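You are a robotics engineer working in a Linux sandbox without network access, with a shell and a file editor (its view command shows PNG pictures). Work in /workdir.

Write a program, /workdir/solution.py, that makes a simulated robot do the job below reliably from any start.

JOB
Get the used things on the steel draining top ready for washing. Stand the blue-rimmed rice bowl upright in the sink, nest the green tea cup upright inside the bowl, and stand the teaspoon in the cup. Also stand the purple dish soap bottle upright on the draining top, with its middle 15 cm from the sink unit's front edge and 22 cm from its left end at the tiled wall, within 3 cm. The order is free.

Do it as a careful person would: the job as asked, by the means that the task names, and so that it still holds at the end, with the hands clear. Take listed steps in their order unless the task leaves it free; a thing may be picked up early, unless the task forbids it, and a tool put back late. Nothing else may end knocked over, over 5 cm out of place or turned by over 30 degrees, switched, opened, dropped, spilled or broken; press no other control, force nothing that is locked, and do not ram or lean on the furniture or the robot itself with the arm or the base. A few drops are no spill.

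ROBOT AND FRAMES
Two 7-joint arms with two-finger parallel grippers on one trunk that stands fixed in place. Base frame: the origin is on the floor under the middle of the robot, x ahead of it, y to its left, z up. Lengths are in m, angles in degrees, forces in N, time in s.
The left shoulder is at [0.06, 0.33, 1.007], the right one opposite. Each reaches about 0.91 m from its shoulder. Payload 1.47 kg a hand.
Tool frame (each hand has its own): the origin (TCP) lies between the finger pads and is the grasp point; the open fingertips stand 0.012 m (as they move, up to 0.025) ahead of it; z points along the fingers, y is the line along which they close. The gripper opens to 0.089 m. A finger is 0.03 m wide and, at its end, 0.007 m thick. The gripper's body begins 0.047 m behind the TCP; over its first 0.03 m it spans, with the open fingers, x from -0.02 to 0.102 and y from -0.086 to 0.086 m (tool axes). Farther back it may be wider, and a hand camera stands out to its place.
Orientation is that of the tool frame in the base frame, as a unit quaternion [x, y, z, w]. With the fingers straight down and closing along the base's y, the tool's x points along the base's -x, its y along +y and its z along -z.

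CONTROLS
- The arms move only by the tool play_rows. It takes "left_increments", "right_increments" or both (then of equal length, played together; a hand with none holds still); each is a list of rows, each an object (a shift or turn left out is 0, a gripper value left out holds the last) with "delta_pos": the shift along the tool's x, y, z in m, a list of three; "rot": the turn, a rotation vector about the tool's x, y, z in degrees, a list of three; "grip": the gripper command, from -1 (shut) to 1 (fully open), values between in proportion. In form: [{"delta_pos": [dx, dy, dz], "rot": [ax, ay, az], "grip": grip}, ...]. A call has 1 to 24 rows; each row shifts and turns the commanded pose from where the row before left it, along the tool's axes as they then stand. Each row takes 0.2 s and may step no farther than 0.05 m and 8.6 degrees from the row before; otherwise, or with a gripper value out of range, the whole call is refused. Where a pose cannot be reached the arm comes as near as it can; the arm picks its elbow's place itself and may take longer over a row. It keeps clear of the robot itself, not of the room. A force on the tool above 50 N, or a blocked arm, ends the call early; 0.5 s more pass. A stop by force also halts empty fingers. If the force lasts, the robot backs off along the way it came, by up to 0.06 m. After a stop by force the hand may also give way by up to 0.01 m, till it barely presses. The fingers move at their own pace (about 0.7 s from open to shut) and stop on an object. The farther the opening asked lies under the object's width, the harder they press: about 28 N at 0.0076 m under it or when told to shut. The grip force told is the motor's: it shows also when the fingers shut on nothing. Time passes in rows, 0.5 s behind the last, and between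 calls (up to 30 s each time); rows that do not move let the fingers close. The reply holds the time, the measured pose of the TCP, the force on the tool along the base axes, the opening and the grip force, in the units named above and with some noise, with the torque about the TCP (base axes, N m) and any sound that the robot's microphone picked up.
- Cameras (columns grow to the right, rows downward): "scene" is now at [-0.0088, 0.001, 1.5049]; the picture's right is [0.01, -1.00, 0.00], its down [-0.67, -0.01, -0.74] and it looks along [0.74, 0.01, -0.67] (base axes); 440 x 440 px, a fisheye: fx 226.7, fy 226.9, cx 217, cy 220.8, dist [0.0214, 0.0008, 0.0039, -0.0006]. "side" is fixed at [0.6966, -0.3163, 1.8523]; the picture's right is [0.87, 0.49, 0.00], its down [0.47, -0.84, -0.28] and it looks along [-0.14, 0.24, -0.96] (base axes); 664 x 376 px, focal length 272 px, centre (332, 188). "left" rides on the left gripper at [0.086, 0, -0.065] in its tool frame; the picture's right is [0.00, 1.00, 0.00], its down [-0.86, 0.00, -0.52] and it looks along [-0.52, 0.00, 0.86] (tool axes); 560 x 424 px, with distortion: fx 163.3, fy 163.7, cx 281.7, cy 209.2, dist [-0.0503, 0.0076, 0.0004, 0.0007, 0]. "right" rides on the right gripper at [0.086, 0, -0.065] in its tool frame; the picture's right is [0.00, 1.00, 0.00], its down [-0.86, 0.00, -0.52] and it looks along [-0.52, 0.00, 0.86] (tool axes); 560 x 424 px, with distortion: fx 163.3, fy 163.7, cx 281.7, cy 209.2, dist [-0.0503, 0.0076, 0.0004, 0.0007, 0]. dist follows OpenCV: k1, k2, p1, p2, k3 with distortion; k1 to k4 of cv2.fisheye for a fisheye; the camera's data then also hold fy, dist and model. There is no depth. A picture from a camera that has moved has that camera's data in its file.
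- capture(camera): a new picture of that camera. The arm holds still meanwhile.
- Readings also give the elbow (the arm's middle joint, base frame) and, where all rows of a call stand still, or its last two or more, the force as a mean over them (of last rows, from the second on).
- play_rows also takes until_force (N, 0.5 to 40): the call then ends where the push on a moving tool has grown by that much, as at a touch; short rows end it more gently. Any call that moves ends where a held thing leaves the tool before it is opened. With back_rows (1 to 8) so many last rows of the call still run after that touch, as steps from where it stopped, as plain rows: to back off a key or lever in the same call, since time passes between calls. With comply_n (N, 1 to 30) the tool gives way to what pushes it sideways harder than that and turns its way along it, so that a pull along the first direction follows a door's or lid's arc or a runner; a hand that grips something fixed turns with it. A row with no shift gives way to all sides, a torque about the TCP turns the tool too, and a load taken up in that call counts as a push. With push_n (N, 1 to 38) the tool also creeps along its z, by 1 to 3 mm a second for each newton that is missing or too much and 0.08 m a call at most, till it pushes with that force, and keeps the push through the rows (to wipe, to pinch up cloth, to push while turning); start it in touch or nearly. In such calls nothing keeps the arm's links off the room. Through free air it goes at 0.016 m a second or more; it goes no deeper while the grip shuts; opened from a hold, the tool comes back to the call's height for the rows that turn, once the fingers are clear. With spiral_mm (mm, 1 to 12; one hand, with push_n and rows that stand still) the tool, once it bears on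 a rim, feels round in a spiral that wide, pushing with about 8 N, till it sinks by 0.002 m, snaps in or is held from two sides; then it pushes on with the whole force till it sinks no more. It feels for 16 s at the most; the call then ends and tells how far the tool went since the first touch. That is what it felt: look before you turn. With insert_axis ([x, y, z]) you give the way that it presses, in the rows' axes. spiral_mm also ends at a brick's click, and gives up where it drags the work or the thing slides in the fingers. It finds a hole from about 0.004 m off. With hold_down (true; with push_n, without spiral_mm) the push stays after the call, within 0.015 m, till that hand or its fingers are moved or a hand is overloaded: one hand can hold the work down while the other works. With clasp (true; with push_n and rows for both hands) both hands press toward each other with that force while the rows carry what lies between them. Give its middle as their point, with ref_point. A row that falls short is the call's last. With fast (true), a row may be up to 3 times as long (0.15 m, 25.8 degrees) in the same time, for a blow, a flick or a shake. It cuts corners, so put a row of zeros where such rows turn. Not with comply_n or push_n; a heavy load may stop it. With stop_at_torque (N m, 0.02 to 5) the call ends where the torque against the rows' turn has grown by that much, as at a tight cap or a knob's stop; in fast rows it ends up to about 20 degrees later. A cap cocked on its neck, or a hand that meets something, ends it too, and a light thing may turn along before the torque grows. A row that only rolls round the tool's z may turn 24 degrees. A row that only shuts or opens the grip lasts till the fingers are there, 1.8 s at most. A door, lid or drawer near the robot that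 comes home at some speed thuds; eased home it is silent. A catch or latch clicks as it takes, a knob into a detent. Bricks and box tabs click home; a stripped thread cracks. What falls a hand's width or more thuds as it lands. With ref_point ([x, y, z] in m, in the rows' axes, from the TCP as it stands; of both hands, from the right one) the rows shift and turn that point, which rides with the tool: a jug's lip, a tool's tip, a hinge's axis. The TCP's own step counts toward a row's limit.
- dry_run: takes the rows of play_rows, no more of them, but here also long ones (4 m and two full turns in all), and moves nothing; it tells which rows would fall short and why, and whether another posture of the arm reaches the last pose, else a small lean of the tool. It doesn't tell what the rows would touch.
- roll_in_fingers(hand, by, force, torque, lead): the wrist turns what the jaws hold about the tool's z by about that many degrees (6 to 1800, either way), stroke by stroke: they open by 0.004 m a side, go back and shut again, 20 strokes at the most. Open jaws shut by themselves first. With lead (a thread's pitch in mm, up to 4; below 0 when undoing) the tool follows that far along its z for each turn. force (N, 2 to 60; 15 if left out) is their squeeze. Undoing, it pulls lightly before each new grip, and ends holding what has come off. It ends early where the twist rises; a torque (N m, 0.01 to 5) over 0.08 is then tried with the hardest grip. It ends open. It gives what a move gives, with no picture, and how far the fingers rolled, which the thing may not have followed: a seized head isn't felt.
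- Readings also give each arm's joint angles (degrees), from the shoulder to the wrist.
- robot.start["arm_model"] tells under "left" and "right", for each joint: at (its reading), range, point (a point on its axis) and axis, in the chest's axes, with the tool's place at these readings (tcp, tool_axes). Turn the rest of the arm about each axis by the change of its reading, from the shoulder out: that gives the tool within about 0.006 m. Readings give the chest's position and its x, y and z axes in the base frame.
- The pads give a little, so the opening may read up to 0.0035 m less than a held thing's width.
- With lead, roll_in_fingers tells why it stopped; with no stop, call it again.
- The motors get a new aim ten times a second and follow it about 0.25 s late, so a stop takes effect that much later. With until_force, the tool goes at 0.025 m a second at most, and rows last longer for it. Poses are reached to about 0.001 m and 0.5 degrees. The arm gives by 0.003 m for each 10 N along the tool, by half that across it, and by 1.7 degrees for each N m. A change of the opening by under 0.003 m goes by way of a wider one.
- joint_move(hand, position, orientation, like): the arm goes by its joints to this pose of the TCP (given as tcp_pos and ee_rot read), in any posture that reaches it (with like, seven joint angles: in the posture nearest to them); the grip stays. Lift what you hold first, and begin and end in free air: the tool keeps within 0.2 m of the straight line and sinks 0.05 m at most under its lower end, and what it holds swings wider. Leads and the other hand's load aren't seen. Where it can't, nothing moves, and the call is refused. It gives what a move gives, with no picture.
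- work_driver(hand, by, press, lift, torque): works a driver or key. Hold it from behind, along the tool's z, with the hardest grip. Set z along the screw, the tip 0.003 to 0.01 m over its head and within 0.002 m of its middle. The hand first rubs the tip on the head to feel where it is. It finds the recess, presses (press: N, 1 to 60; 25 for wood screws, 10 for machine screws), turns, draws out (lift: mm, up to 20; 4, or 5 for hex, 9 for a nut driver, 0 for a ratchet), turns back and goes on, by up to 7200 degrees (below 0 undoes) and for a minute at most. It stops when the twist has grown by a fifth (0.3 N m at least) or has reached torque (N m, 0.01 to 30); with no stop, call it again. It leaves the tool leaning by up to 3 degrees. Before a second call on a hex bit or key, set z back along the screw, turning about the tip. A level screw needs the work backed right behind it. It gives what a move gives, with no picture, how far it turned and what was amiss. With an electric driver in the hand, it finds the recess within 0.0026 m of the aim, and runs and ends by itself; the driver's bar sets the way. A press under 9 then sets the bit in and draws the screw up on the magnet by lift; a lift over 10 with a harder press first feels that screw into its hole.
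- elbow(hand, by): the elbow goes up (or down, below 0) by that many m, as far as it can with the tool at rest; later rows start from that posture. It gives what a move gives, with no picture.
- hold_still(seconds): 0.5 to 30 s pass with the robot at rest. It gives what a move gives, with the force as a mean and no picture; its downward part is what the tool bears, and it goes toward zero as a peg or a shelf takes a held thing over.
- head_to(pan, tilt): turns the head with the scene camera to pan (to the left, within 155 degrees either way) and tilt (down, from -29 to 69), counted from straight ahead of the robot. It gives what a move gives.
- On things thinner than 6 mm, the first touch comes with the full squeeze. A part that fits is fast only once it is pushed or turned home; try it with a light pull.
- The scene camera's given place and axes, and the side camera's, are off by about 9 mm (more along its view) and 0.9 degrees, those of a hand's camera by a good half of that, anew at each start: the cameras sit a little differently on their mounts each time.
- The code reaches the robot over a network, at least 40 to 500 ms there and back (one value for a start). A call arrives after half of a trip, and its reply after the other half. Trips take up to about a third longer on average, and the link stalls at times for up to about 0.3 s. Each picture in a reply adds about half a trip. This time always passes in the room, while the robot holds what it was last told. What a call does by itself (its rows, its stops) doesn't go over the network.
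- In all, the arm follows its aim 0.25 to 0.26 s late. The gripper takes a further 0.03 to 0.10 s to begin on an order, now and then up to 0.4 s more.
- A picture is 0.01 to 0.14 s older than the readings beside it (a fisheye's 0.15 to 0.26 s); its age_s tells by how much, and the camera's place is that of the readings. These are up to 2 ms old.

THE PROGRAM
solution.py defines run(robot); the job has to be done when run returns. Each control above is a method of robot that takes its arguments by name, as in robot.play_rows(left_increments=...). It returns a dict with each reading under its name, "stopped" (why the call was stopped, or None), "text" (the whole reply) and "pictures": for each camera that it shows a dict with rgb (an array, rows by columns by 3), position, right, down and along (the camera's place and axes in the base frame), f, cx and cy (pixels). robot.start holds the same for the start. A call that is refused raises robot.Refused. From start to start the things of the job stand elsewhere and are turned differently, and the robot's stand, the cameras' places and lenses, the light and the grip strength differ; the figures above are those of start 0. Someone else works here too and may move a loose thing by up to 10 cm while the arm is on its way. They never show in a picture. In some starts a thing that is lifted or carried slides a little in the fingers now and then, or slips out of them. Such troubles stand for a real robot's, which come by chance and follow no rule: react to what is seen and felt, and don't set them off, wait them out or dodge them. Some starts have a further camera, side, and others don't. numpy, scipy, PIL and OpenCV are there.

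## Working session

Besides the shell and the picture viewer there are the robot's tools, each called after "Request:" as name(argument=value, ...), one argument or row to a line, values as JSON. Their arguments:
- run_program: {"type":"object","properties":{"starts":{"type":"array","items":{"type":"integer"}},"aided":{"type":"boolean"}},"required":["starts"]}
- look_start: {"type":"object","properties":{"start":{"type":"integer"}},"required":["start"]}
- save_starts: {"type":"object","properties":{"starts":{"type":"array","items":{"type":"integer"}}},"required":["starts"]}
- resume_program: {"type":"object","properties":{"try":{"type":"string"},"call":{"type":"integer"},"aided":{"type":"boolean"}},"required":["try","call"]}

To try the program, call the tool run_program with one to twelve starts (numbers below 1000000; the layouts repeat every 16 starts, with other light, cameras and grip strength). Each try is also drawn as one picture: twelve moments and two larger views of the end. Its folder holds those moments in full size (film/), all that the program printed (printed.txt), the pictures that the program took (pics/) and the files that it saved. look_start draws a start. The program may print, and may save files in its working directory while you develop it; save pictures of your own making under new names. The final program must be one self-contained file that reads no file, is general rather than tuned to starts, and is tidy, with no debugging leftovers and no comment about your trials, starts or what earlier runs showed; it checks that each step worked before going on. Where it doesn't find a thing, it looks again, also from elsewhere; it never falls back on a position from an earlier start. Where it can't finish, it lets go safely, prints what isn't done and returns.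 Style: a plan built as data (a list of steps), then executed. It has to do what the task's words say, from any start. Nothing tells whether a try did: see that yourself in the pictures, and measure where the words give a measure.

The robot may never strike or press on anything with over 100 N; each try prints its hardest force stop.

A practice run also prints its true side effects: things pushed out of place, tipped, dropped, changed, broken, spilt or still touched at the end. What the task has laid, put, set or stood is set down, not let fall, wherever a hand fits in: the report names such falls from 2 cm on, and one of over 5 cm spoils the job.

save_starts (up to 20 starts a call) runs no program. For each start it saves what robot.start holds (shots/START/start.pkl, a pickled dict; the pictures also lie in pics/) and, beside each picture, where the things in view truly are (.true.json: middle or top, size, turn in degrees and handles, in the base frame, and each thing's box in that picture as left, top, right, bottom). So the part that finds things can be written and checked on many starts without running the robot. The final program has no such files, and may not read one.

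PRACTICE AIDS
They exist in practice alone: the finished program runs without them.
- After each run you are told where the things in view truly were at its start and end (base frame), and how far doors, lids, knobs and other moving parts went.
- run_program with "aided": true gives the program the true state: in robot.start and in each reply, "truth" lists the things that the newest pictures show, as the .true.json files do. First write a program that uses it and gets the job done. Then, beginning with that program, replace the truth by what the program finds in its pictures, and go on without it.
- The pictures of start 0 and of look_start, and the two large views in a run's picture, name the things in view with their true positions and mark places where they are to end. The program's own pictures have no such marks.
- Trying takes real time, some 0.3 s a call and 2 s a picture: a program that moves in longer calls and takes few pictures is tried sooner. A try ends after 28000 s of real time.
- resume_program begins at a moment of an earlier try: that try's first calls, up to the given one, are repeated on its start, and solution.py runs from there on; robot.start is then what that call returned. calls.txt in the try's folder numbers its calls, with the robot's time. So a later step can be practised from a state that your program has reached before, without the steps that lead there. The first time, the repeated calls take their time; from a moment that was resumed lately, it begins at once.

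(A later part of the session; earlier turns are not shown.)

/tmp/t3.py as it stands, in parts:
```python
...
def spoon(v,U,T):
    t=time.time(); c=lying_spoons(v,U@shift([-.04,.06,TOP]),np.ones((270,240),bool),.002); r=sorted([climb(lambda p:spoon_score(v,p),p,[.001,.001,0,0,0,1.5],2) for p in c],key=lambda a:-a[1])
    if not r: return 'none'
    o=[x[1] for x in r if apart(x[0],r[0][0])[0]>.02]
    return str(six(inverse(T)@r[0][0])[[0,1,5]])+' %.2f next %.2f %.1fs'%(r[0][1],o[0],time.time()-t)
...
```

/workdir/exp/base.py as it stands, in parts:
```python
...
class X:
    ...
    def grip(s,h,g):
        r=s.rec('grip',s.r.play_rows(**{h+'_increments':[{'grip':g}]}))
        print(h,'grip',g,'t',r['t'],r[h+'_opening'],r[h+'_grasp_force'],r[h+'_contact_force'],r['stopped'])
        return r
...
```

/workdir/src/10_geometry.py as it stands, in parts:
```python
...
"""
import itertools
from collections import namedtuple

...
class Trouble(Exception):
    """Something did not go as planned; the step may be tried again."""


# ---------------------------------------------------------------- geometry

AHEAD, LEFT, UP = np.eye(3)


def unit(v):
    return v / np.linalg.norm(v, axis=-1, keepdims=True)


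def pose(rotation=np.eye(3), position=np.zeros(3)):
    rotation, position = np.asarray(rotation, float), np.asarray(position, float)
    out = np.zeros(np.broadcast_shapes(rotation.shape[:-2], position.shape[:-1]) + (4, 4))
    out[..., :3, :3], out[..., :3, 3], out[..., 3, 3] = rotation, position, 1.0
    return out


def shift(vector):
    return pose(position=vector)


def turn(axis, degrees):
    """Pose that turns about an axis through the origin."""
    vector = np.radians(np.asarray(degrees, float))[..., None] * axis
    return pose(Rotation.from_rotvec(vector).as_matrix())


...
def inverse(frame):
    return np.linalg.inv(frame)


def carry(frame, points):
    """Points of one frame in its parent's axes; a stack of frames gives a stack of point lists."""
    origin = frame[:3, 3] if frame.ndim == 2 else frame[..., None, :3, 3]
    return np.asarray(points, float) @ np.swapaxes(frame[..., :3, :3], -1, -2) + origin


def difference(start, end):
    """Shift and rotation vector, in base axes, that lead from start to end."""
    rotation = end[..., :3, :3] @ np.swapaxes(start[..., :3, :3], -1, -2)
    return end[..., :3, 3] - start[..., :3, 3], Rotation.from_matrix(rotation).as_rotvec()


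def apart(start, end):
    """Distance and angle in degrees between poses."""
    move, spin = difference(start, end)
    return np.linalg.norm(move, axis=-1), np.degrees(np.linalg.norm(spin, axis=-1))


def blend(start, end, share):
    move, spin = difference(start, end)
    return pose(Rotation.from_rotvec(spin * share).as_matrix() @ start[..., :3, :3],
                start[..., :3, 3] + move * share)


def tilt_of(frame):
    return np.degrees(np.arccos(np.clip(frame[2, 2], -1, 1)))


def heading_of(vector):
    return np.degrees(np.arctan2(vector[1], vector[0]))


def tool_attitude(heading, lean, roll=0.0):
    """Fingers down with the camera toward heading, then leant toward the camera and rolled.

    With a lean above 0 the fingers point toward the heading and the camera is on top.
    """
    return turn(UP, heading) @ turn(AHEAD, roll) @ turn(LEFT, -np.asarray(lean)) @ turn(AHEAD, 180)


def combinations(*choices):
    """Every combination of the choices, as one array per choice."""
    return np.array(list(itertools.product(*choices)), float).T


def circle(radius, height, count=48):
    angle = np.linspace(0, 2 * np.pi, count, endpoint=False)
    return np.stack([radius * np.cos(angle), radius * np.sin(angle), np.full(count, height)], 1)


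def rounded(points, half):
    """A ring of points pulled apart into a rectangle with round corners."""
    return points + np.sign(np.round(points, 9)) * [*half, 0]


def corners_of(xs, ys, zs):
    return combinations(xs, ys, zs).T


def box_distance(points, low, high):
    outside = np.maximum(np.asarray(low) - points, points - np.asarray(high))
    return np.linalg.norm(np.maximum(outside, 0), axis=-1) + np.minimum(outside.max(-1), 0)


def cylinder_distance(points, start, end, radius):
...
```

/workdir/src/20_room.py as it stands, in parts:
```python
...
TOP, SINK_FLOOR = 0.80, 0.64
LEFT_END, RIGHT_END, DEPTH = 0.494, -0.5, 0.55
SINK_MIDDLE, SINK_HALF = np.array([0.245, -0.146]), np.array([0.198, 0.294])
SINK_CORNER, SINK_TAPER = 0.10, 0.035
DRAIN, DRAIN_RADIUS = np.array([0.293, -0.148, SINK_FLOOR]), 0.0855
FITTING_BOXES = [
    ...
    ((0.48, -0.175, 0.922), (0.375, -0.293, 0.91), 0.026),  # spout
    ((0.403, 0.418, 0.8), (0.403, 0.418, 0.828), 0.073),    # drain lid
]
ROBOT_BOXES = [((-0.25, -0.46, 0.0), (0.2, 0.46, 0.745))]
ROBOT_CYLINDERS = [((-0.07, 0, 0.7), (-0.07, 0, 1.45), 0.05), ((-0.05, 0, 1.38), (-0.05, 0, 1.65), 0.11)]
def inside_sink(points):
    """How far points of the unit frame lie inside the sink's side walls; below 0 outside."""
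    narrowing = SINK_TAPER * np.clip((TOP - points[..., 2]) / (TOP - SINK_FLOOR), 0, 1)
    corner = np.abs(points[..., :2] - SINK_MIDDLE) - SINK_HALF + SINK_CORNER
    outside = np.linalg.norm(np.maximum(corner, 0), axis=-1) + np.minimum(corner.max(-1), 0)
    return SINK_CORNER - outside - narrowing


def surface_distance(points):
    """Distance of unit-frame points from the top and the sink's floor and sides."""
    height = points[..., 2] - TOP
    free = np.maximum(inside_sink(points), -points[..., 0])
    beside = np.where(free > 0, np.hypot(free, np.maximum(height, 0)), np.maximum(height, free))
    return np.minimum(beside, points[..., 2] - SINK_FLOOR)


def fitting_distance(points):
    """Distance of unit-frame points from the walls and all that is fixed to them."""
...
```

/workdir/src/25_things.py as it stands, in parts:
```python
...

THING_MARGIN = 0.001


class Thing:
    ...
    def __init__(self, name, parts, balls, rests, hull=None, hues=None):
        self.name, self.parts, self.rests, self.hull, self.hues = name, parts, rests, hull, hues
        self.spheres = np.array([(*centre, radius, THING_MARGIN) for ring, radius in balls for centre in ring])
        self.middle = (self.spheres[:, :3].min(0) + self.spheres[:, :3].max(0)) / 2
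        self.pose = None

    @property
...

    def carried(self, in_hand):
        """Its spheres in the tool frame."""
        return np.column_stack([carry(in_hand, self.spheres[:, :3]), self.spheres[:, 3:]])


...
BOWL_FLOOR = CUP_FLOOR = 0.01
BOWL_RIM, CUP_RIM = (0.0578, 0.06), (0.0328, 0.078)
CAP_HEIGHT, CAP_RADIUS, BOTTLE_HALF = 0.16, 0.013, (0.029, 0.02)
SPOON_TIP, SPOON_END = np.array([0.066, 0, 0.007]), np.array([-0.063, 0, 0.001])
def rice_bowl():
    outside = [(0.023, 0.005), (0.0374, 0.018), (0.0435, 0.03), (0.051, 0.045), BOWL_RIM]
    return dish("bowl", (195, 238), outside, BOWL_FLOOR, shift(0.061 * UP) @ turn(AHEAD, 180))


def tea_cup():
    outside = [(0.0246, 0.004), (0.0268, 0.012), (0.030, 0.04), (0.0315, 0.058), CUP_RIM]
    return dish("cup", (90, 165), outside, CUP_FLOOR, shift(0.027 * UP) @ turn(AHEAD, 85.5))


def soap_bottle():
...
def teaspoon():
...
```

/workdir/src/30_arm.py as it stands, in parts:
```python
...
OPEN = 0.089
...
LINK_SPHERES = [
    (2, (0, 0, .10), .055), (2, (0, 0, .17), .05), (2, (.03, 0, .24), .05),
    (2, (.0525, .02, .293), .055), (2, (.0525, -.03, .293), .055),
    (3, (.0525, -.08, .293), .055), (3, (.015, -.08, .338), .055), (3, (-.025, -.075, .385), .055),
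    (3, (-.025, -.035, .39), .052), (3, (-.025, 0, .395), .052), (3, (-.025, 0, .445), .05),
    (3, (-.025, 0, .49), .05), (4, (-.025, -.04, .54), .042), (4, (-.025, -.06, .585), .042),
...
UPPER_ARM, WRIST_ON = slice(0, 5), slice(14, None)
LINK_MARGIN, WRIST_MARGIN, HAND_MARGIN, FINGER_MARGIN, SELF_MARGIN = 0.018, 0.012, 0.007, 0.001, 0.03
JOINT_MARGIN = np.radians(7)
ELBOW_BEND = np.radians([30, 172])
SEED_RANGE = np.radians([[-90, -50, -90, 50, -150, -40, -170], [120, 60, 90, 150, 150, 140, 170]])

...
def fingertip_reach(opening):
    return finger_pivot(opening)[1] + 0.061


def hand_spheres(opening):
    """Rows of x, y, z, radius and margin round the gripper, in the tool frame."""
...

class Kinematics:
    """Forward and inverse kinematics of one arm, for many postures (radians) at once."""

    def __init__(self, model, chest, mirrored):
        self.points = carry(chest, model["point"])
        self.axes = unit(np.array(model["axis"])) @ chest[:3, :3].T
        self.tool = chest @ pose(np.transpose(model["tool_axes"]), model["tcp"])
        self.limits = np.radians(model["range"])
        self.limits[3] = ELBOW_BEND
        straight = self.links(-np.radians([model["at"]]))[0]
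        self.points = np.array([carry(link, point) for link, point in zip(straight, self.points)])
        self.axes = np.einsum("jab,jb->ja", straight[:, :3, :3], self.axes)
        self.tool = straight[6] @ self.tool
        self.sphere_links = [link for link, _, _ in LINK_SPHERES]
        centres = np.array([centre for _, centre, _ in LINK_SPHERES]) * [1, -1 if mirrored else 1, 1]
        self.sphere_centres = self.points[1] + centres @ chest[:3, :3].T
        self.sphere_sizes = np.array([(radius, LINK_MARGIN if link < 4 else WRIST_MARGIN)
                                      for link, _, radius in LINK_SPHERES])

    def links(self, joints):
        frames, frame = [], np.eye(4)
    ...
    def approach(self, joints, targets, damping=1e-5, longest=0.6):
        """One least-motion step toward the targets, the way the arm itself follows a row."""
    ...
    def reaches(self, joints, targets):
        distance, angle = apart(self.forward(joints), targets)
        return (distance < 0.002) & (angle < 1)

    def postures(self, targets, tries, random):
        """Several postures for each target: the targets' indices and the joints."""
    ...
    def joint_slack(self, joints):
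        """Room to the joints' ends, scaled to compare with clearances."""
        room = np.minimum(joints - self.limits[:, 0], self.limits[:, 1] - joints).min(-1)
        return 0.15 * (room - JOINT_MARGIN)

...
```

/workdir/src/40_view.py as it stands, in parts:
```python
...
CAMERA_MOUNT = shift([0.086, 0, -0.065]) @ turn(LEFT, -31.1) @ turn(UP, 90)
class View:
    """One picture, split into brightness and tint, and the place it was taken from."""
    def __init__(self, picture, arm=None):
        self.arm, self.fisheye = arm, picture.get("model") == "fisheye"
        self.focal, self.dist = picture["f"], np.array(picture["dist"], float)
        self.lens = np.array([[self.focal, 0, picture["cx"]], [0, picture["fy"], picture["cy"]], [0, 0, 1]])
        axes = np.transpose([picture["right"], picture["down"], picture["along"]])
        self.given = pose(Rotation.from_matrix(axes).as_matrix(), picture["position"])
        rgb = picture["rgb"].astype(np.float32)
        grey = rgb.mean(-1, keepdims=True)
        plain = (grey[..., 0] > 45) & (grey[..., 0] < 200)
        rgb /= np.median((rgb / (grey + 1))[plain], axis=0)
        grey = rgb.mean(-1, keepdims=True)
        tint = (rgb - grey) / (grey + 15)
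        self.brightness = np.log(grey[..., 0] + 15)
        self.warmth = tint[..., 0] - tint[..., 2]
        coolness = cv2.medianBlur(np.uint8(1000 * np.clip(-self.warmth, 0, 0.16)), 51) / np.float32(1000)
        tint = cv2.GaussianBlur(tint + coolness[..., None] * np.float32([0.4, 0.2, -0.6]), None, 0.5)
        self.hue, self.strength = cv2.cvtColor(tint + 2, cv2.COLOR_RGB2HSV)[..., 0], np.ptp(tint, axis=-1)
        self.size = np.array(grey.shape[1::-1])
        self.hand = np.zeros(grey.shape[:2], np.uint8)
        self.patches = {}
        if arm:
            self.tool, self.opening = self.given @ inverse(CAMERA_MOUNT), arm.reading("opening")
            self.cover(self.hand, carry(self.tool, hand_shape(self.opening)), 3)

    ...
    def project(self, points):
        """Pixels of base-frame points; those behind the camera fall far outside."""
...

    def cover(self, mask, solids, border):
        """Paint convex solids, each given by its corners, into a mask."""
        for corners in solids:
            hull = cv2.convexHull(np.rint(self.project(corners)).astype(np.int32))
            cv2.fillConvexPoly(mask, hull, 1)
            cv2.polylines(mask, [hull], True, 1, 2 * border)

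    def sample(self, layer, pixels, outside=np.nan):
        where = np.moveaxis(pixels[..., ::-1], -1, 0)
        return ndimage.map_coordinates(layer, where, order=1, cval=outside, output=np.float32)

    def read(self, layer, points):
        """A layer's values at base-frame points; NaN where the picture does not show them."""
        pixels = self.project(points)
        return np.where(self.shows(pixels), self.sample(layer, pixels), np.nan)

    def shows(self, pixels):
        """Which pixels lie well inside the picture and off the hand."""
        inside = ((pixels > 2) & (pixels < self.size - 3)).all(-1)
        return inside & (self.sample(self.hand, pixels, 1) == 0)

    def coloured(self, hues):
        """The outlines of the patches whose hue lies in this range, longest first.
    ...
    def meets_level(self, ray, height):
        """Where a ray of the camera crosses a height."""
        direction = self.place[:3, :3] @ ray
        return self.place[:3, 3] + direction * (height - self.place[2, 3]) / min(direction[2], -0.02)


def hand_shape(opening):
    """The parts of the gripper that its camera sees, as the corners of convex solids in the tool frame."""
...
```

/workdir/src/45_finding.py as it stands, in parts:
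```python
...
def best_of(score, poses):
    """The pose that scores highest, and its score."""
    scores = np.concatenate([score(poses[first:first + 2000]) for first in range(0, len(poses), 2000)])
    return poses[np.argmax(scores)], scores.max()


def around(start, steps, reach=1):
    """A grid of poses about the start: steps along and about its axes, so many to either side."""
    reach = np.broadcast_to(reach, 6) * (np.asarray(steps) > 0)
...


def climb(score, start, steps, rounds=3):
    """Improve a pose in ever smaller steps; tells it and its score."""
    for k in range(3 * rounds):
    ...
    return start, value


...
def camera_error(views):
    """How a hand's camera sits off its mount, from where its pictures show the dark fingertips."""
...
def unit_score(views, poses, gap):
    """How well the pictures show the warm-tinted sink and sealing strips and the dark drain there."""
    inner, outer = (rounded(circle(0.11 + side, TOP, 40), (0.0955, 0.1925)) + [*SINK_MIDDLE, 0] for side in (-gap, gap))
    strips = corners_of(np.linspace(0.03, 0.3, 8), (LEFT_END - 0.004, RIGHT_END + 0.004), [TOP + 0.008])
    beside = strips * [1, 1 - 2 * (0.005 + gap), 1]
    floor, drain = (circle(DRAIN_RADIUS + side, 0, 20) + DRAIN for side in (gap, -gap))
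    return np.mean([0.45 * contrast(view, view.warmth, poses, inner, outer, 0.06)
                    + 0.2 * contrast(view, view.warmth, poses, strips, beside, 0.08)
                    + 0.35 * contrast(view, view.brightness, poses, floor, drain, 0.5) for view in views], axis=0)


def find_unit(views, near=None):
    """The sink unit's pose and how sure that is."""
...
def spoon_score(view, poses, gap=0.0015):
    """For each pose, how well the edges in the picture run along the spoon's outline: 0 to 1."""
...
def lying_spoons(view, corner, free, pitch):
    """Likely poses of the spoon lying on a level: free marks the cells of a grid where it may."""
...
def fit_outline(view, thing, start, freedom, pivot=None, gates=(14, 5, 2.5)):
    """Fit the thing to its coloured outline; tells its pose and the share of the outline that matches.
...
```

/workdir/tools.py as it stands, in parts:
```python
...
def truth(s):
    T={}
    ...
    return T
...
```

```bash
cd /workdir && python - <<'E'
s=open('src/20_room.py').read()
s=s.replace("DRAIN, DRAIN_RADIUS = np.array([0.293, -0.148, SINK_FLOOR]), 0.0855","DRAIN, DRAIN_RADIUS = np.array([0.291, -0.147, 0.635]), 0.0842\nLID, LID_RADIUS = np.array([0.403, 0.418, TOP]), 0.073")
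s=s.replace("((0.403, 0.418, 0.8), (0.403, 0.418, 0.828), 0.073),    # drain lid","(LID, LID + 0.028 * UP, LID_RADIUS),")
s=s.rstrip('\n')+'\n\n\n'
open('src/20_room.py','w').write(s)
s=open('src/45_finding.py').read()
a=s.index("    inner, outer = (rounded(circle(0.11"); b=s.index("    floor, drain =")
s=s[:a]+'''    inner, outer = (rounded(circle(0.111 + side, TOP, 40), (0.0956, 0.189)) + [0.2475, SINK_MIDDLE[1], 0]
                    for side in (-gap, gap))
    strips = corners_of(np.linspace(0.03, 0.3, 8), (LEFT_END + 0.001, RIGHT_END + 0.001), [TOP])
    beside = strips - np.sign(strips) * (0.005 + gap) * LEFT
'''+s[b:]
open('src/45_finding.py','w').write(s)
s=open('src/40_view.py').read()
s=s.replace("self.hand","self.hidden").replace("self.cover(self.hidden, carry(self.tool, hand_shape(self.opening)), 3)","self.hide(carry(self.tool, hand_shape(self.opening)))")
a=s.index("    def cover("); b=s.index("    def sample(")
s=s[:a]+'''    def hide(self, solids):
        """Leave out what convex solids, each given by its corners, cover in the picture."""
        self.hidden = self.hidden.copy()
        for corners in solids:
            if carry(inverse(self.place), corners)[:, 2].max() > 0:
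                hull = cv2.convexHull(np.rint(self.project(corners)).astype(np.int32))
                cv2.fillConvexPoly(self.hidden, hull, 1)
                cv2.polylines(self.hidden, [hull], True, 1, 5)
        return self

'''+s[b:]
s=s.replace('"""Which pixels lie well inside the picture and off the hand."""','"""Which pixels lie well inside the picture and are not hidden."""')
open('src/40_view.py','w').write(s)
s=open('src/10_geometry.py').read()
s=s.replace("import itertools\n","import copy\nimport itertools\n")
s=s.replace("    return np.degrees(np.arccos(np.clip(frame[2, 2], -1, 1)))","    return np.degrees(np.arccos(np.clip(frame[..., 2, 2], -1, 1)))")
s=s.replace("""    move, spin = difference(start, end)
    return pose(Rotation.from_rotvec(spin * share)""","""    move, spin = difference(start, end)
    return pose(Rotation.from_rotvec(spin * share)""")
open('src/10_geometry.py','w').write(s)
s=open('src/25_things.py').read()
s=s.replace("THING_MARGIN = 0.001\n","FINGER_MARGIN = 0.003       # room to keep round the fingers and what they hold\n").replace("THING_MARGIN","FINGER_MARGIN")
s=s.replace("        self.pose = None\n","        self.pose, self.doubt = None, np.inf\n")
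s=s.replace('''    def carried(self, in_hand):''','''    def lowest(self, places):
        """Height of its lowest point at each of these poses."""
        return (carry(places, self.spheres[:, :3])[..., 2] - self.spheres[:, 3]).min(-1)

    def carried(self, in_hand):''')
open('src/25_things.py','w').write(s)
s=open('src/30_arm.py').read()
s=s.replace("LINK_MARGIN, WRIST_MARGIN, HAND_MARGIN, FINGER_MARGIN, SELF_MARGIN = 0.018, 0.012, 0.007, 0.001, 0.03","LINK_MARGIN, WRIST_MARGIN, HAND_MARGIN, SELF_MARGIN = 0.018, 0.012, 0.007, 0.03")
s=s.replace("SEED_RANGE = np.radians([[-90, -50, -90, 50, -150, -40, -170], [120, 60, 90, 150, 150, 140, 170]])",
"SEED_RANGE = np.radians([[-70, -45, -40, 50, -130, 0, -170], [90, 50, 100, 150, 130, 140, 170]])\nEASY_POSTURE, EASY_RANGE = np.radians([[0, -5, 25, 105, 0, 80, 0], [55, 45, 55, 60, 80, 70, 200]])")
s=s.replace('''class Kinematics:''','''def awkwardness(joints):
    """How far postures are from an easy one, and how near to a straight wrist."""
    return 0.12 * (((joints - EASY_POSTURE) / EASY_RANGE) ** 2).sum(-1) + 0.4 * np.exp(-(joints[..., 5] / 0.3) ** 2)


class Kinematics:''')
s=s.replace('''                                      for link, _, radius in LINK_SPHERES])
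''','''                                      for link, _, radius in LINK_SPHERES])
        self.flange = np.hstack([carry(inverse(self.tool), self.sphere_centres), self.sphere_sizes])[-3:]
''')
s=s.rstrip('\n')+'\n\n\n'
open('src/30_arm.py','w').write(s)
E
cat > src/50_motion.py <<'E'
# ---------------------------------------------------------------- moving an arm

MOST_ROWS = 24
BRISK, CAREFUL, SLOW = 0.045, 0.028, 0.012      # longest step of a row
DEGREES_PER_METRE = 180                         # how a turn counts against a step
NO_LOAD = np.zeros((0, 5))
SURFACE = "surface"

# How a move is made: the fingers' width, the spheres of their load, the thing that is out of the
# way because it is carried, and what fingers and load may touch.
Bearing = namedtuple("Bearing", "width load carried touching", defaults=(NO_LOAD, None, ()))


class Arm:
    """One arm: its readings, how clear a posture is, and its moves."""

    def __init__(self, world, name):
        self.world, self.name, self.robot = world, name, world.robot
        start = world.readings
        chest = pose(np.transpose(start["chest axes"]), start["chest position"])
        self.model = Kinematics(start["arm_model"][name], chest, mirrored=name == "left")
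        self.aim = self.tool
        self.width = OPEN
        self.held, self.in_hand, self.grip = None, None, None
        self.camera_error, self.empty_views = np.eye(4), []

    def reading(self, what):
        return self.world.readings[f"{self.name}_{what}"]

    @property
    def joints(self):
        return np.radians(self.reading("joint angles"))

    @property
    def tool(self):
        return pose(Rotation.from_quat(self.reading("ee_rot")).as_matrix(), self.reading("tcp_pos"))

    @property
    def bearing(self):
        load = self.held.carried(self.in_hand) if self.held else NO_LOAD
        return Bearing(np.clip(self.reading("opening"), 0, OPEN), load, self.held)

    def spheres(self, joints, bearing):
        return self.model.spheres(joints, np.vstack([hand_spheres(bearing.width), bearing.load]))

    def slack(self, joints, bearing):
        """Clearance beyond its margin of every sphere in every posture; the last column is the joints'."""
        centres, radii, margins = self.spheres(joints, bearing)
        slack = np.minimum(self.world.slack(centres, radii, margins, bearing),
                           self.robot_distance(centres, radii) - SELF_MARGIN - radii)
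        return np.column_stack([slack, self.model.joint_slack(joints)])

    def hand_slack(self, tools, bearing):
        """The least clearance of the hand alone at each of these poses."""
        spheres = np.vstack([self.model.flange, hand_spheres(bearing.width), bearing.load])
        return self.world.slack(carry(tools, spheres[:, :3]), spheres[:, 3], spheres[:, 4], bearing).min(-1)

    def robot_distance(self, centres, radii):
        """Distance of this arm's spheres from the trunk, the other arm and its own upper arm."""
        other = self.world.other_arm(self)
        there, sizes, _ = other.spheres(other.joints[None], other.bearing)
        squares = (centres ** 2).sum(-1)[..., None] - 2 * centres @ there[0].T + (there[0] ** 2).sum(-1)
        nearest = (np.sqrt(np.maximum(squares, 0)) - sizes).min(-1)
        for box in ROBOT_BOXES:
            nearest = np.minimum(nearest, box_distance(centres, *box))
        for cylinder in ROBOT_CYLINDERS:
            nearest = np.minimum(nearest, cylinder_distance(centres, *cylinder))
        for arm in (self, other):
            shoulder = arm.model.points[1]
            column = cylinder_distance(centres[:, WRIST_ON], shoulder - 0.3 * UP, shoulder + 0.06 * UP, 0.09)
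            nearest[:, WRIST_ON] = np.minimum(nearest[:, WRIST_ON], column)
        upper = np.linalg.norm(centres[:, WRIST_ON, None] - centres[:, None, UPPER_ARM], axis=-1)
        nearest[:, WRIST_ON] = np.minimum(nearest[:, WRIST_ON], (upper - radii[UPPER_ARM]).min(-1))
        return nearest

    def play(self, rows, **options):
        """Play rows; tells why they stopped, or None."""
        for first in range(0, len(rows), MOST_ROWS):
            increments = {f"{self.name}_increments": rows[first:first + MOST_ROWS]}
            stopped = self.world.call("play_rows", **increments, **options)["stopped"]
            if stopped:
                return stopped
        return None

    def trace(self, poses, **options):
        """Go through the poses, one a row; tells why that stopped, or None."""
        rows, before = [], self.aim
        for target in poses:
            step, before = inverse(before) @ target, target
            spin = Rotation.from_matrix(step[:3, :3]).as_rotvec(degrees=True)
            rows.append({"delta_pos": step[:3, 3].tolist(), "rot": spin.tolist()})
        stopped = self.play(rows, **options)
        distance, angle = apart(before, self.tool)
        if stopped or distance > 0.008 or angle > 3:
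            self.aim = self.tool
            return stopped or "it fell short"
        self.aim = before
        return None

    def follow(self, *targets, pace=BRISK):
        """Go straight to each target in turn, easing in and out."""
        for target in targets:
            distance, angle = apart(self.aim, target)
            count = max(1, int(np.ceil(np.pi / 2 * max(distance, angle / DEGREES_PER_METRE) / pace)))
            calls = int(np.ceil(count / MOST_ROWS))
            shares = (1 - np.cos(np.linspace(0, np.pi, int(np.ceil(count / calls)) + 1)[1:])) / 2
            for left in range(calls, 0, -1):
                stopped = self.trace([blend(self.aim, target, share / left) for share in shares])
                if stopped:
                    raise Trouble(f"the {self.name} arm did not arrive: {stopped}")

    def feel(self, target, force=3.0, step=0.004):
        """Go slowly toward the target till something is touched; tells whether it was."""
        count = max(1, int(np.ceil(apart(self.aim, target)[0] / step)))
        poses = [blend(self.aim, target, (k + 1) / count) for k in range(count)]
        return self.trace(poses, until_force=force) is not None

    def set_width(self, *widths):
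        """Open or shut the fingers to each width in turn; tells the width that they then have."""
        self.width = widths[-1]
        if self.play([{"grip": float(np.clip(2 * width / OPEN - 1, -1, 1))} for width in widths]):
            self.aim = self.tool
        return self.reading("opening")

    def go_to_one_of(self, tools, costs, what):
        """Take the hand to the best of these poses that the arm reaches with room to spare."""
        usable = cheapest(costs, self.hand_slack(tools, self.bearing) > 0.01, 60)
        self.travel(Rehearsal.starting_at(self, tools[usable], costs[usable], self.bearing).best(what).start)

    def travel(self, goal):
        """Go by the joints to a posture, round whatever is in the way."""
        for _ in range(3):
            stretches = self.joint_path(goal)
            if all(self.joint_move(joints) for joints in stretches[:-1]):
                self.joint_move(goal)
                return
        raise Trouble(f"the {self.name} arm did not take up its posture")

    def joint_move(self, joints):
        """One stretch of a joint path; tells whether the arm ended in that posture."""
        target = self.model.forward(joints[None])[0]
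        stopped = self.world.call(
            "joint_move", hand=self.name, position=target[:3, 3].tolist(), like=np.degrees(joints).tolist(),
            orientation=Rotation.from_matrix(target[:3, :3]).as_quat().tolist())["stopped"]
        self.aim = self.tool if stopped else target
        if stopped:
            raise Trouble(f"the {self.name} arm did not arrive: {stopped}")
        wanted, reached = self.model.spheres(np.array([joints, self.joints]), NO_LOAD)[0]
        return np.linalg.norm(wanted - reached, axis=-1).max() < 0.03

    def joint_path(self, goal):
        """Postures that lead to the goal by clear stretches, each straight in the joints."""
        start, random, bearing = self.joints, self.world.random, self.bearing
        ends = self.slack(np.array([start, goal]), bearing) - 0.002

        def clear(origins, targets, room):
            """Which stretches keep room, or near the path's ends as much as those have."""
            origins, targets = np.broadcast_arrays(np.atleast_2d(origins), np.atleast_2d(targets))
            alive = np.arange(len(origins))
            for shares in ([.5], [.25, .75], np.arange(1, 8, 2) / 8, np.arange(1, 32, 2) / 32):
                if len(alive):
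                    share = np.reshape(shares, (-1, 1, 1))
                    joints = (origins[alive] * (1 - share) + targets[alive] * share).reshape(-1, 7)
                    away = [0.05 * np.linalg.norm(joints - end, axis=1)[:, None] for end in (start, goal)]
                    needed = np.minimum(room, np.minimum(ends[0] + away[0], ends[1] + away[1]))
                    roomy = (self.slack(joints, bearing) >= needed)[:, :-1]
                    alive = alive[roomy.reshape(len(shares), len(alive), -1).all((0, 2))][:40]
            return alive

        for room, spread in ((0.02, 0.25), (0.015, 0.4), (0.008, 0.5), (0.0, 0.7)):
            if len(clear(start, goal, room)):
                return in_stretches([start, goal])
            share, stray = random.uniform(0, 1, (2, 400, 1))
            vias = start * (1 - share) + goal * share + spread * np.sqrt(stray) * random.normal(size=(400, 7))
            slack = self.slack(vias, bearing)
            vias = vias[(slack[:, :-1].min(1) > room) & (slack[:, -1] > 0)]
            vias = vias[np.argsort(np.linalg.norm(vias - start, axis=1) + np.linalg.norm(vias - goal, axis=1))]
            first, second = np.meshgrid(clear(start, vias, room), clear(vias, goal, room))
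            paths = np.stack(np.broadcast_arrays(start, vias[first.ravel()], vias[second.ravel()], goal), 1)
            lengths = np.linalg.norm(np.diff(paths, axis=1), axis=-1)
            paths = paths[np.argsort(lengths.sum(1) + 0.5 * (lengths[:, 1] > 0))[:150]]
            for path in paths[clear(paths[:, 1], paths[:, 2], room)]:
                return in_stretches(path)
        raise Trouble(f"no clear way for the {self.name} arm")


def in_stretches(path):
    """The postures of a joint path, cut short enough for the tool to stay near its straight lines."""
    return [start + (end - start) * (k + 1) / count
            for start, end in zip(path, path[1:])
            for count in [int(np.ceil(np.abs(end - start).max() / np.radians(110)))]
            for k in range(count)]


def cheapest(costs, allowed, most):
    """Indices of the allowed candidates that cost least."""
    indices = np.flatnonzero(allowed)
    return indices[np.argsort(costs[indices], kind="stable")][:most]


Candidate = namedtuple("Candidate", "index start end cost")


class Rehearsal:
    """Many candidate ways of doing a move, followed in thought and thinned out leg by leg."""

    def __init__(self, arm, index, joints, costs):
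        self.arm, self.index, self.start, self.joints, self.cost = arm, index, joints, joints, costs

    @classmethod
    def going_on(cls, arm, joints, costs):
        """Candidates that all begin in one posture."""
        return cls(arm, np.arange(len(costs)), np.tile(joints, (len(costs), 1)), costs)

    @classmethod
    def starting_at(cls, arm, tools, costs, bearing):
        """Candidates that begin at these poses in any posture."""
        if not len(tools):
            return cls.going_on(arm, arm.joints, costs)
        index, joints = arm.model.postures(tools, max(12, 400 // len(tools)), arm.world.random)
        effort = awkwardness(joints) + 0.06 * np.linalg.norm(joints - arm.joints, axis=1)
        rehearsal = cls(arm, index, joints, costs[index] + effort)
        return rehearsal.judge(arm.slack(joints, bearing).min(1) - 0.004) if len(index) else rehearsal

    def judge(self, slack):
        """Charge for little clearance and keep the best candidates that have some."""
        self.cost = self.cost + np.exp(-np.maximum(slack, 0) / 0.008)
        return self.keep(cheapest(self.cost, slack > 0, 200))

    def keep(self, chosen):
        self.index, self.start, self.joints, self.cost = (
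            part[chosen] for part in (self.index, self.start, self.joints, self.cost))
        return self

    def leg(self, targets, bearing):
        """Follow each candidate in a straight line to its target."""
        if not len(self.index):
            return self
        model = self.arm.model
        origins, targets = model.forward(self.joints), targets[self.index]
        distance, angle = apart(origins, targets)
        count = int(np.ceil(max(distance.max() / 0.025, angle.max() / 9, 1)))
        least = np.full(len(targets), np.inf)
        for k in range(count):
            before, between = self.joints, blend(origins, targets, (k + 1) / count)
            self.joints = model.approach(model.approach(before, between), between)
            smooth = model.reaches(self.joints, between) & (np.abs(self.joints - before).max(1) < 0.4)
            least = np.minimum(least, self.arm.slack(self.joints, bearing).min(1))
            alive = smooth & (least > 0)
            origins, targets, least = origins[alive], targets[alive], least[alive]
            if not len(self.keep(alive).index):
                break
        return self.judge(least)

    def __iter__(self):
        return (Candidate(*parts) for parts in zip(self.index, self.start, self.joints, self.cost))

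    def best(self, what):
        for candidate in self:
            return candidate
        raise Trouble(f"no clear way to {what}")


E
cat > src/60_world.py <<'E'
# ---------------------------------------------------------------- what is known of the scene

GOOD_MATCH, FAIR_MATCH = 0.8, 0.5       # share of a coloured outline that a picture bears out
SURE_SPOON, FAIR_SPOON = 0.7, 0.45
PRESS = 0.003                           # how far a planned touch may overlap


class World:
    """The robot's readings, the sink unit and the things, kept up to date by looking."""

    def __init__(self, robot):
        self.robot, self.readings = robot, dict(robot.start)
        self.random = np.random.default_rng(0)
        self.things = {thing.name: thing for thing in (rice_bowl(), tea_cup(), soap_bottle(), teaspoon())}
        self.bowl, self.cup, self.bottle, self.spoon = self.things.values()
        self.arms = {name: Arm(self, name) for name in ("left", "right")}
        self.unit, self.unit_doubt = None, 0.02

    def call(self, control, **arguments):
        try:
            reply = getattr(self.robot, control)(**arguments)
        except self.robot.Refused as refusal:
            raise Trouble(f"{control} was refused: {refusal}") from None
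        self.readings.update(reply)
        return reply

    def other_arm(self, arm):
        return next(other for other in self.arms.values() if other is not arm)

    def resting(self):
        """The things whose place is known and that no hand holds."""
        held = [arm.held for arm in self.arms.values()]
        return [thing for thing in self.things.values() if thing.pose is not None and thing not in held]

    def on_unit(self, points):
        return carry(inverse(self.unit), points)

    def slack(self, centres, radii, margins, bearing):
        """Clearance of spheres from the room and the things, beyond their margins."""
        local = self.on_unit(centres)
        gaps = {thing.name: thing.distance(centres) for thing in self.resting() if thing is not bearing.carried}
        gaps[SURFACE] = surface_distance(local)
        nearest = fitting_distance(local) - self.unit_doubt
        for name, gap in gaps.items():
            if name in bearing.touching:
                gap[(margins <= FINGER_MARGIN) & (gap > radii - PRESS)] = np.inf
            nearest = np.minimum(nearest, gap)
        return nearest - radii - margins

    def level_under(self, thing, point):
        """The height of what would bear the thing at this point; NaN off the unit."""
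        x, y, _ = self.on_unit(point)
        bowl = self.bowl
        if thing is not bowl and bowl in self.resting() and tilt_of(bowl.pose) < 20:
            if np.linalg.norm((point - bowl.centre)[:2]) < 0.035:
                return bowl.pose[2, 3] + BOWL_FLOOR
        if inside_sink(np.array([x, y, TOP])) > 0:
            return SINK_FLOOR
        return TOP if 0 < x < 0.5 and RIGHT_END < y < LEFT_END else np.nan

    def picture(self, arm):
        """A new view from the hand; the first ones with it empty also show how its camera sits."""
        self.call("hold_still", seconds=0.5)
        return self.view_from(arm, self.call("capture", camera=arm.name)["pictures"][arm.name])

    @staticmethod
    def view_from(arm, picture):
        view = View(picture, arm)
        if arm.reading("opening") > OPEN - 0.003 and len(arm.empty_views) < 3:
            arm.empty_views.append(view)
            arm.camera_error = camera_error(arm.empty_views)
        return view

    def study(self, view, wanted=None):
        """Note where the view shows the things; tells whether the wanted one was among them."""
        seen = []
        for thing in self.things.values():
            if all(arm.held is not thing for arm in self.arms.values()):
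                search = thing is wanted or thing.pose is None or self.in_sight(view, thing)
                locate = self.locate_spoon if thing is self.spoon else self.locate_coloured
                found = locate(view, thing) if search else None
                if found is not None:
                    self.note_place(view, thing, found)
                    seen.append(thing)
        return wanted in seen

    @staticmethod
    def note_place(view, thing, found):
        """Take a sighting over, unless it only blurs what a closer one has shown."""
        doubt = 0.02 * np.linalg.norm(carry(found, thing.middle) - view.place[:3, 3])
        moved = thing.pose is None or np.linalg.norm(carry(found, thing.middle) - thing.centre) > doubt + 0.002
        if moved or doubt < 1.3 * thing.doubt:
            thing.pose, thing.doubt = found, doubt

    def in_sight(self, view, thing):
        """Whether most of the thing, where it was last seen, should show in the view."""
        return view.shows(view.project(carry(thing.pose, thing.spheres[:, :3]))).mean() > 0.6

    def locate_coloured(self, view, thing):
        """The thing's pose as the view shows it, or None."""
        sliding = [0.05, 0.05, 0, 0, 0, 40]
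        fits = []
        if thing.pose is not None:
            fits.append(fit_outline(view, thing, self.settled(thing, thing.pose), sliding))
        for start in self.guesses(view, thing):
            if any(match >= GOOD_MATCH for _, match in fits):
                break
            found, match = fit_outline(view, thing, start, sliding)
            level = self.level_under(thing, carry(found, thing.middle))
            if abs(thing.lowest(found) - level) < 0.015:
                fits.append((found, match - 0.1 * (tilt_of(found) > 1)))
        found, match = max(fits, key=lambda fit: fit[1], default=(None, 0))
        if 0.2 < match < GOOD_MATCH:
            leaning, better = fit_outline(view, thing, found, [0.02, 0.02, 0.005, 15, 15, 20])
            if better > max(match + 0.25, GOOD_MATCH) and self.slack(
                    carry(leaning, thing.middle)[None], 0, 0, Bearing(0, carried=thing)).min() > 0:
                return leaning
        return found if match >= FAIR_MATCH else None

    def settled(self, thing, place):
        """The pose in which the thing would come to rest from there."""
        rest = max(thing.rests, key=lambda rest: rest[2, :3] @ place[2, :3])
        if rest[2, :3] @ place[2, :3] < np.cos(np.radians(25)):
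            return place
        middle, level = carry(place, thing.middle), self.level_under(thing, carry(place, thing.middle))
        turned = place[:3, :3] @ rest[:3, :3].T
        resting = turn(UP, heading_of(turned[:2, 0] + [turned[1, 1], -turned[0, 1]])) @ rest
        return shift([*(middle - carry(resting, thing.middle))[:2], TOP if np.isnan(level) else level]) @ resting

    def guesses(self, view, thing):
        """Poses that might explain the largest patches of the thing's colour, standing ones first."""
        levels = [TOP, SINK_FLOOR]
        if thing is not self.bowl and self.bowl.pose is not None:
            levels.append(self.bowl.pose[2, 3] + BOWL_FLOOR)
        for rest, patch, level in itertools.product(thing.rests, view.coloured(thing.hues)[:3], levels):
            rays = patch[:, :3]
            ends = rays[[np.argmin(rays @ rays[0]), np.argmin(rays @ rays[np.argmin(rays @ rays[0])])]]
            middle = view.meets_level(unit(ends.mean(0) + rays.mean(0)), level + carry(rest, thing.middle)[2])
            span = np.linalg.norm(ends[0] - ends[1]) * np.linalg.norm(middle - view.place[:3, 3])
            if abs(self.level_under(thing, middle) - level) < 0.015 and 0.04 < span < 0.25:
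                round_rest = thing is not self.bottle and abs(rest[2, 2]) > 0.9
                for yaw in [0] if round_rest else range(0, 180 if rest[2, 2] > 0.9 else 360, 45):
                    resting = turn(UP, yaw) @ rest
                    yield shift([*(middle - carry(resting, thing.middle))[:2], level]) @ resting

    def locate_spoon(self, view, spoon):
        """The spoon's pose as the view shows it, lying somewhere or standing in the cup, or None."""
        others = [thing for thing in self.resting() if thing is not spoon]
        solids = [carry(thing.pose, thing.hull) for thing in others]
        bare = copy.copy(view).hide(solids + [carry(self.unit, circle(LID_RADIUS, 0.005) + LID)])

        def refined(start):
            return climb(lambda poses: spoon_score(bare, poses), start, [0.001, 0.001, 0, 0, 0, 1.5], 2)

        if spoon.pose is not None and tilt_of(spoon.pose) > 30:
            return self.spoon_in_cup(view)
        if spoon.pose is not None:
            near = around(self.settled(spoon, spoon.pose), [0.002, 0.002, 0, 0, 0, 3], [4, 4, 0, 0, 0, 2])
            found, score = refined(best_of(lambda poses: spoon_score(bare, poses), near)[0])
            if score > SURE_SPOON:
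                return found
        else:
            found, score = None, 0
        fits = [(found, score + 0.15)] if score > FAIR_SPOON else []
        cells = np.dstack([*np.indices((290, 540)) * 0.002, np.zeros((290, 540))]) + [-0.04, -0.54, 0]
        on_top = (inside_sink(cells + TOP * UP) < 0.01) & (box_distance(cells, (0, RIGHT_END, 0), (0.48, LEFT_END, 0)) <= 0)
        for level, free in ((TOP, on_top), (SINK_FLOOR, inside_sink(cells + SINK_FLOOR * UP) > 0)):
            starts = lying_spoons(bare, self.unit @ shift(cells[0, 0] + level * UP), free, 0.002)
            fits += [fit for fit in map(refined, starts) if fit[1] > SURE_SPOON]
        return max(fits, key=lambda fit: fit[1], default=(None, 0))[0]

    def spoon_in_cup(self, view):
        return None

    def check_hold(self, arm):
        """Make sure that the hand still holds its thing, and see how that sits in the fingers now."""
        thing, view = arm.held, self.picture(arm)
        if not arm.grip.holds(arm.reading("opening")):
            arm.held, thing.pose = None, None
            raise Trouble(f"the {thing.name} has slipped out of the fingers")
        start = view.tool @ arm.in_hand
        if thing is self.spoon:
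            grid = around(view.tool @ shift(0.02 * UP), [0.003, 0.002, 0.003, 0, 4, 0], [3, 1, 3, 0, 8, 0])
            starts = grid @ shift(-0.02 * UP) @ arm.in_hand
            found, match = best_of(lambda poses: spoon_score(view, poses, 0.001), starts)
            found, match = climb(lambda poses: spoon_score(view, poses, 0.001), found, [0.001, 0.001, 0.001, 0, 1.5, 1])
        else:
            found, match = max((fit_outline(view, thing, start, [0.01, 0.003, 0.01, 5, 15, 10], view.tool, gates)
                                for gates in ((14, 5, 2.5), (40, 14, 5, 2.5))), key=lambda fit: fit[1])
        if match > FAIR_MATCH:
            arm.in_hand = inverse(view.tool) @ found
        thing.pose, thing.doubt = arm.tool @ arm.in_hand, np.inf
        self.study(view)
        return match > FAIR_MATCH

    def look_at(self, arm, point, distance, shun=(), thing=None):
        """Take the hand's camera where it has a clear view of the point, not near the places to shun."""
        heading, lean, far = combinations(range(0, 360, 30), (-35, -15, 5, 20, 35, 55), (distance, 1.25 * distance))
        tools = tool_attitude(heading, lean)
        sight = (tools @ CAMERA_MOUNT @ turn(AHEAD, 8))[:, :3, 2]
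        eyes = point - far[:, None] * sight
        tools = shift(eyes - (tools @ CAMERA_MOUNT)[:, :3, 3]) @ tools
        lines = point - np.linspace(0.05, distance, 12)[:, None] * sight[:, None]
        blocked = self.slack(lines, 0.015, 0, Bearing(0, carried=thing)).min(1) < 0
        costs = 2.0 * blocked + 0.8 * (1 + sight[:, 2]) + 2 * (far - distance)
        for place in shun:
            costs += 2 * np.exp(-(np.linalg.norm(eyes - place, axis=1) / (0.5 * distance)) ** 2)
        arm.go_to_one_of(tools, costs, "a viewpoint")
        return self.picture(arm)

    def find(self, arm, thing):
        """Look at the thing from close by; where it isn't seen, look again from elsewhere."""
        spots = carry(self.unit, [(0.2, 0.3, TOP), (0.22, -0.1, 0.68), (0.3, -0.35, TOP)])
        spots, shun = list(spots[::-1] if arm.name == "right" else spots) * 2, []
        misses = 0
        while spots:
            close = thing.pose is not None
            view = self.look_at(arm, thing.centre if close else spots.pop(0), 0.22 if close else 0.3, shun, thing)
            if self.study(view, thing):
                if thing.doubt < 0.006 or close:
                    return
            else:
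                shun.append(view.place[:3, 3])
                misses += close
                if misses > 1:
                    thing.pose = None
        raise Trouble(f"the {thing.name} is nowhere to be seen")


E
cat > src/70_handling.py <<'E'
# ---------------------------------------------------------------- ways to hold each thing

class Grip(namedtuple("Grip", "tool open width cost by_touch", defaults=(False,))):
    """The tool's pose in the thing's frame, the fingers' width before and in the hold, and a cost."""

    def holds(self, opening):
        return max(0.4 * self.width - 0.001, self.width - 0.011) < opening < self.width + 0.012


def bowl_grips():
    """One finger inside and one outside the rim, along the sloping wall."""
    on_wall = shift([0, BOWL_RIM[0] - 0.002, BOWL_RIM[1]]) @ turn(AHEAD, -24)
    return [Grip(turn(UP, round_by) @ on_wall @ tool_attitude(side, lean) @ shift(0.003 * UP), 0.04, 0.005, abs(lean) / 60)
            for round_by, side, lean in combinations(range(0, 360, 15), (0, 180), (-20, 0, 20)).T]


def cup_grips():
    """Across the outside, near the rim."""
    return [Grip(shift((0.07 - 0.00012 * abs(lean)) * UP) @ tool_attitude(heading, lean), OPEN, 0.064, abs(lean) / 100)
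            for heading, lean in combinations(range(0, 360, 15), (-45, -20, 0, 20, 45, 60)).T]


def bottle_grips():
    """Across the top of the body or, where no finger fits beside that, across the cap."""
    body = [Grip(shift(0.128 * UP) @ tool_attitude(heading, lean), width + 0.022, width, abs(abs(lean) - 60) / 150)
            for heading, lean in combinations(range(0, 360, 90), (-75, -60, -45, 45, 60, 75, 85)).T
            for width in [2 * BOTTLE_HALF[heading % 180 == 0]]]
    cap = [Grip(shift(0.153 * UP) @ tool_attitude(heading, lean) @ shift([0.015 * np.sign(lean), 0, -0.021]),
                0.044, 2 * CAP_RADIUS, 0.8 + abs(abs(lean) - 60) / 150)
           for heading, lean in combinations(range(0, 360, 15), (-60, 30, 45, 60, 75)).T]
    return body + cap


def spoon_grips():
    """Across the handle, the fingertips on the ground; leant toward the scoop it can be stood up."""
    grips = []
    for heading, lean, roll, along in combinations((0, 180), (-20, 0, 12, 20, 30, 45), (-14, -7, 0, 7, 14), (-0.035, -0.02)).T:
        attitude = tool_attitude(heading, lean, roll)
        tips = carry(attitude, corners_of((-0.015, 0.015), (-0.019, 0.019), [fingertip_reach(0.024)]))
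        corner = carry(attitude, [-0.015 * np.sign(lean), 0, fingertip_reach(0.024)])
        cost = abs(lean - 20) / 60 + abs(roll) / 10 + 10 * (along + 0.035)
        grips.append(Grip(shift([along - corner[0], -corner[1], -tips[:, 2].min()]) @ attitude, 0.024, 0.007, cost, True))
    return grips


GRIPS = {"bowl": bowl_grips, "cup": cup_grips, "bottle": bottle_grips, "spoon": spoon_grips}

# ---------------------------------------------------------------- taking a thing from here to there

STANDOFF, LIFT, OVER_PLACE, LAST_LOOK = 0.07, 0.025, 0.09, 0.02

# Poses in which a thing may be set down, what each costs, and what it may touch there.
Places = namedtuple("Places", "poses costs touching")
Route = namedtuple("Route", "lifted via over down cost")


def at_height(thing, tools, in_hand, height):
    """The tool poses moved up or down till the thing's lowest point is at that height."""
    return shift((height - thing.lowest(tools @ in_hand))[..., None] * UP) @ tools


def plan_route(arm, joints, thing, in_hand, grip, places):
    """The best way to carry the thing, held in this posture, to one of the places; None if there is none."""
    world = arm.world
    holding = Bearing(grip.width, thing.carried(in_hand), thing)
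    setting, leaving = holding._replace(touching=places.touching), Bearing(grip.open, NO_LOAD, thing, places.touching)
    here, downs = arm.model.forward(joints[None])[0], places.poses @ inverse(in_hand)
    costs = places.costs + apart(here, downs)[1] / 400
    usable = cheapest(costs, np.minimum(arm.hand_slack(downs, setting), arm.hand_slack(downs, leaving)) > 0, 16)
    if not len(usable):
        return None
    low = thing.lowest(here @ in_hand)
    heights = [low + LIFT, low + OVER_PLACE] + [TOP + LIFT, TOP + OVER_PLACE] * int(low < TOP - OVER_PLACE)
    choice, height, detour = combinations(usable, heights, (0, 1))
    downs, costs = downs[choice.astype(int)], costs[choice.astype(int)] + 4 * (height - low) + 0.1 * detour
    middle = world.on_unit(carry(here @ in_hand, thing.middle))
    off_walls = np.clip(middle, (0, RIGHT_END + 0.06, 0), (0.43, LEFT_END - 0.08, 2)) - middle
    lifted = at_height(thing, shift(world.unit[:3, :3] @ off_walls) @ here, in_hand, height)
    over = at_height(thing, downs, in_hand, np.maximum(height, thing.lowest(downs @ in_hand) + LIFT))
    via = blend(lifted, over, 0.3)
    forward = np.minimum(0.17 - world.on_unit(via[:, :3, 3])[:, 0], 0) * detour
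    via = at_height(thing, shift(forward[:, None] * world.unit[:3, 0]) @ via, in_hand, height)
    rehearsal = Rehearsal.going_on(arm, joints, costs).leg(lifted, Bearing(grip.width, NO_LOAD, thing, [SURFACE]))
    rehearsal.leg(via, holding).leg(over, holding).leg(downs, setting).leg(downs @ shift(-STANDOFF * UP), leaving)
    routes = (Route(lifted[k], via[k], over[k], downs[k], cost + awkwardness(end)) for k, _, end, cost in rehearsal)
    return min(routes, key=lambda route: route.cost, default=None)


def plan_pick(arm, thing, places):
    """A grip from which the thing can be taken to the places, and the posture to begin in; or None."""
    grips = GRIPS[thing.name]()
    tools = thing.pose @ np.array([grip.tool for grip in grips])
    costs = np.array([grip.cost for grip in grips]) + arm.world.random.uniform(0, 0.05, len(grips))
    options = []
    for width in {grip.open for grip in grips}:
        bearing = Bearing(width, touching=[SURFACE, thing.name])
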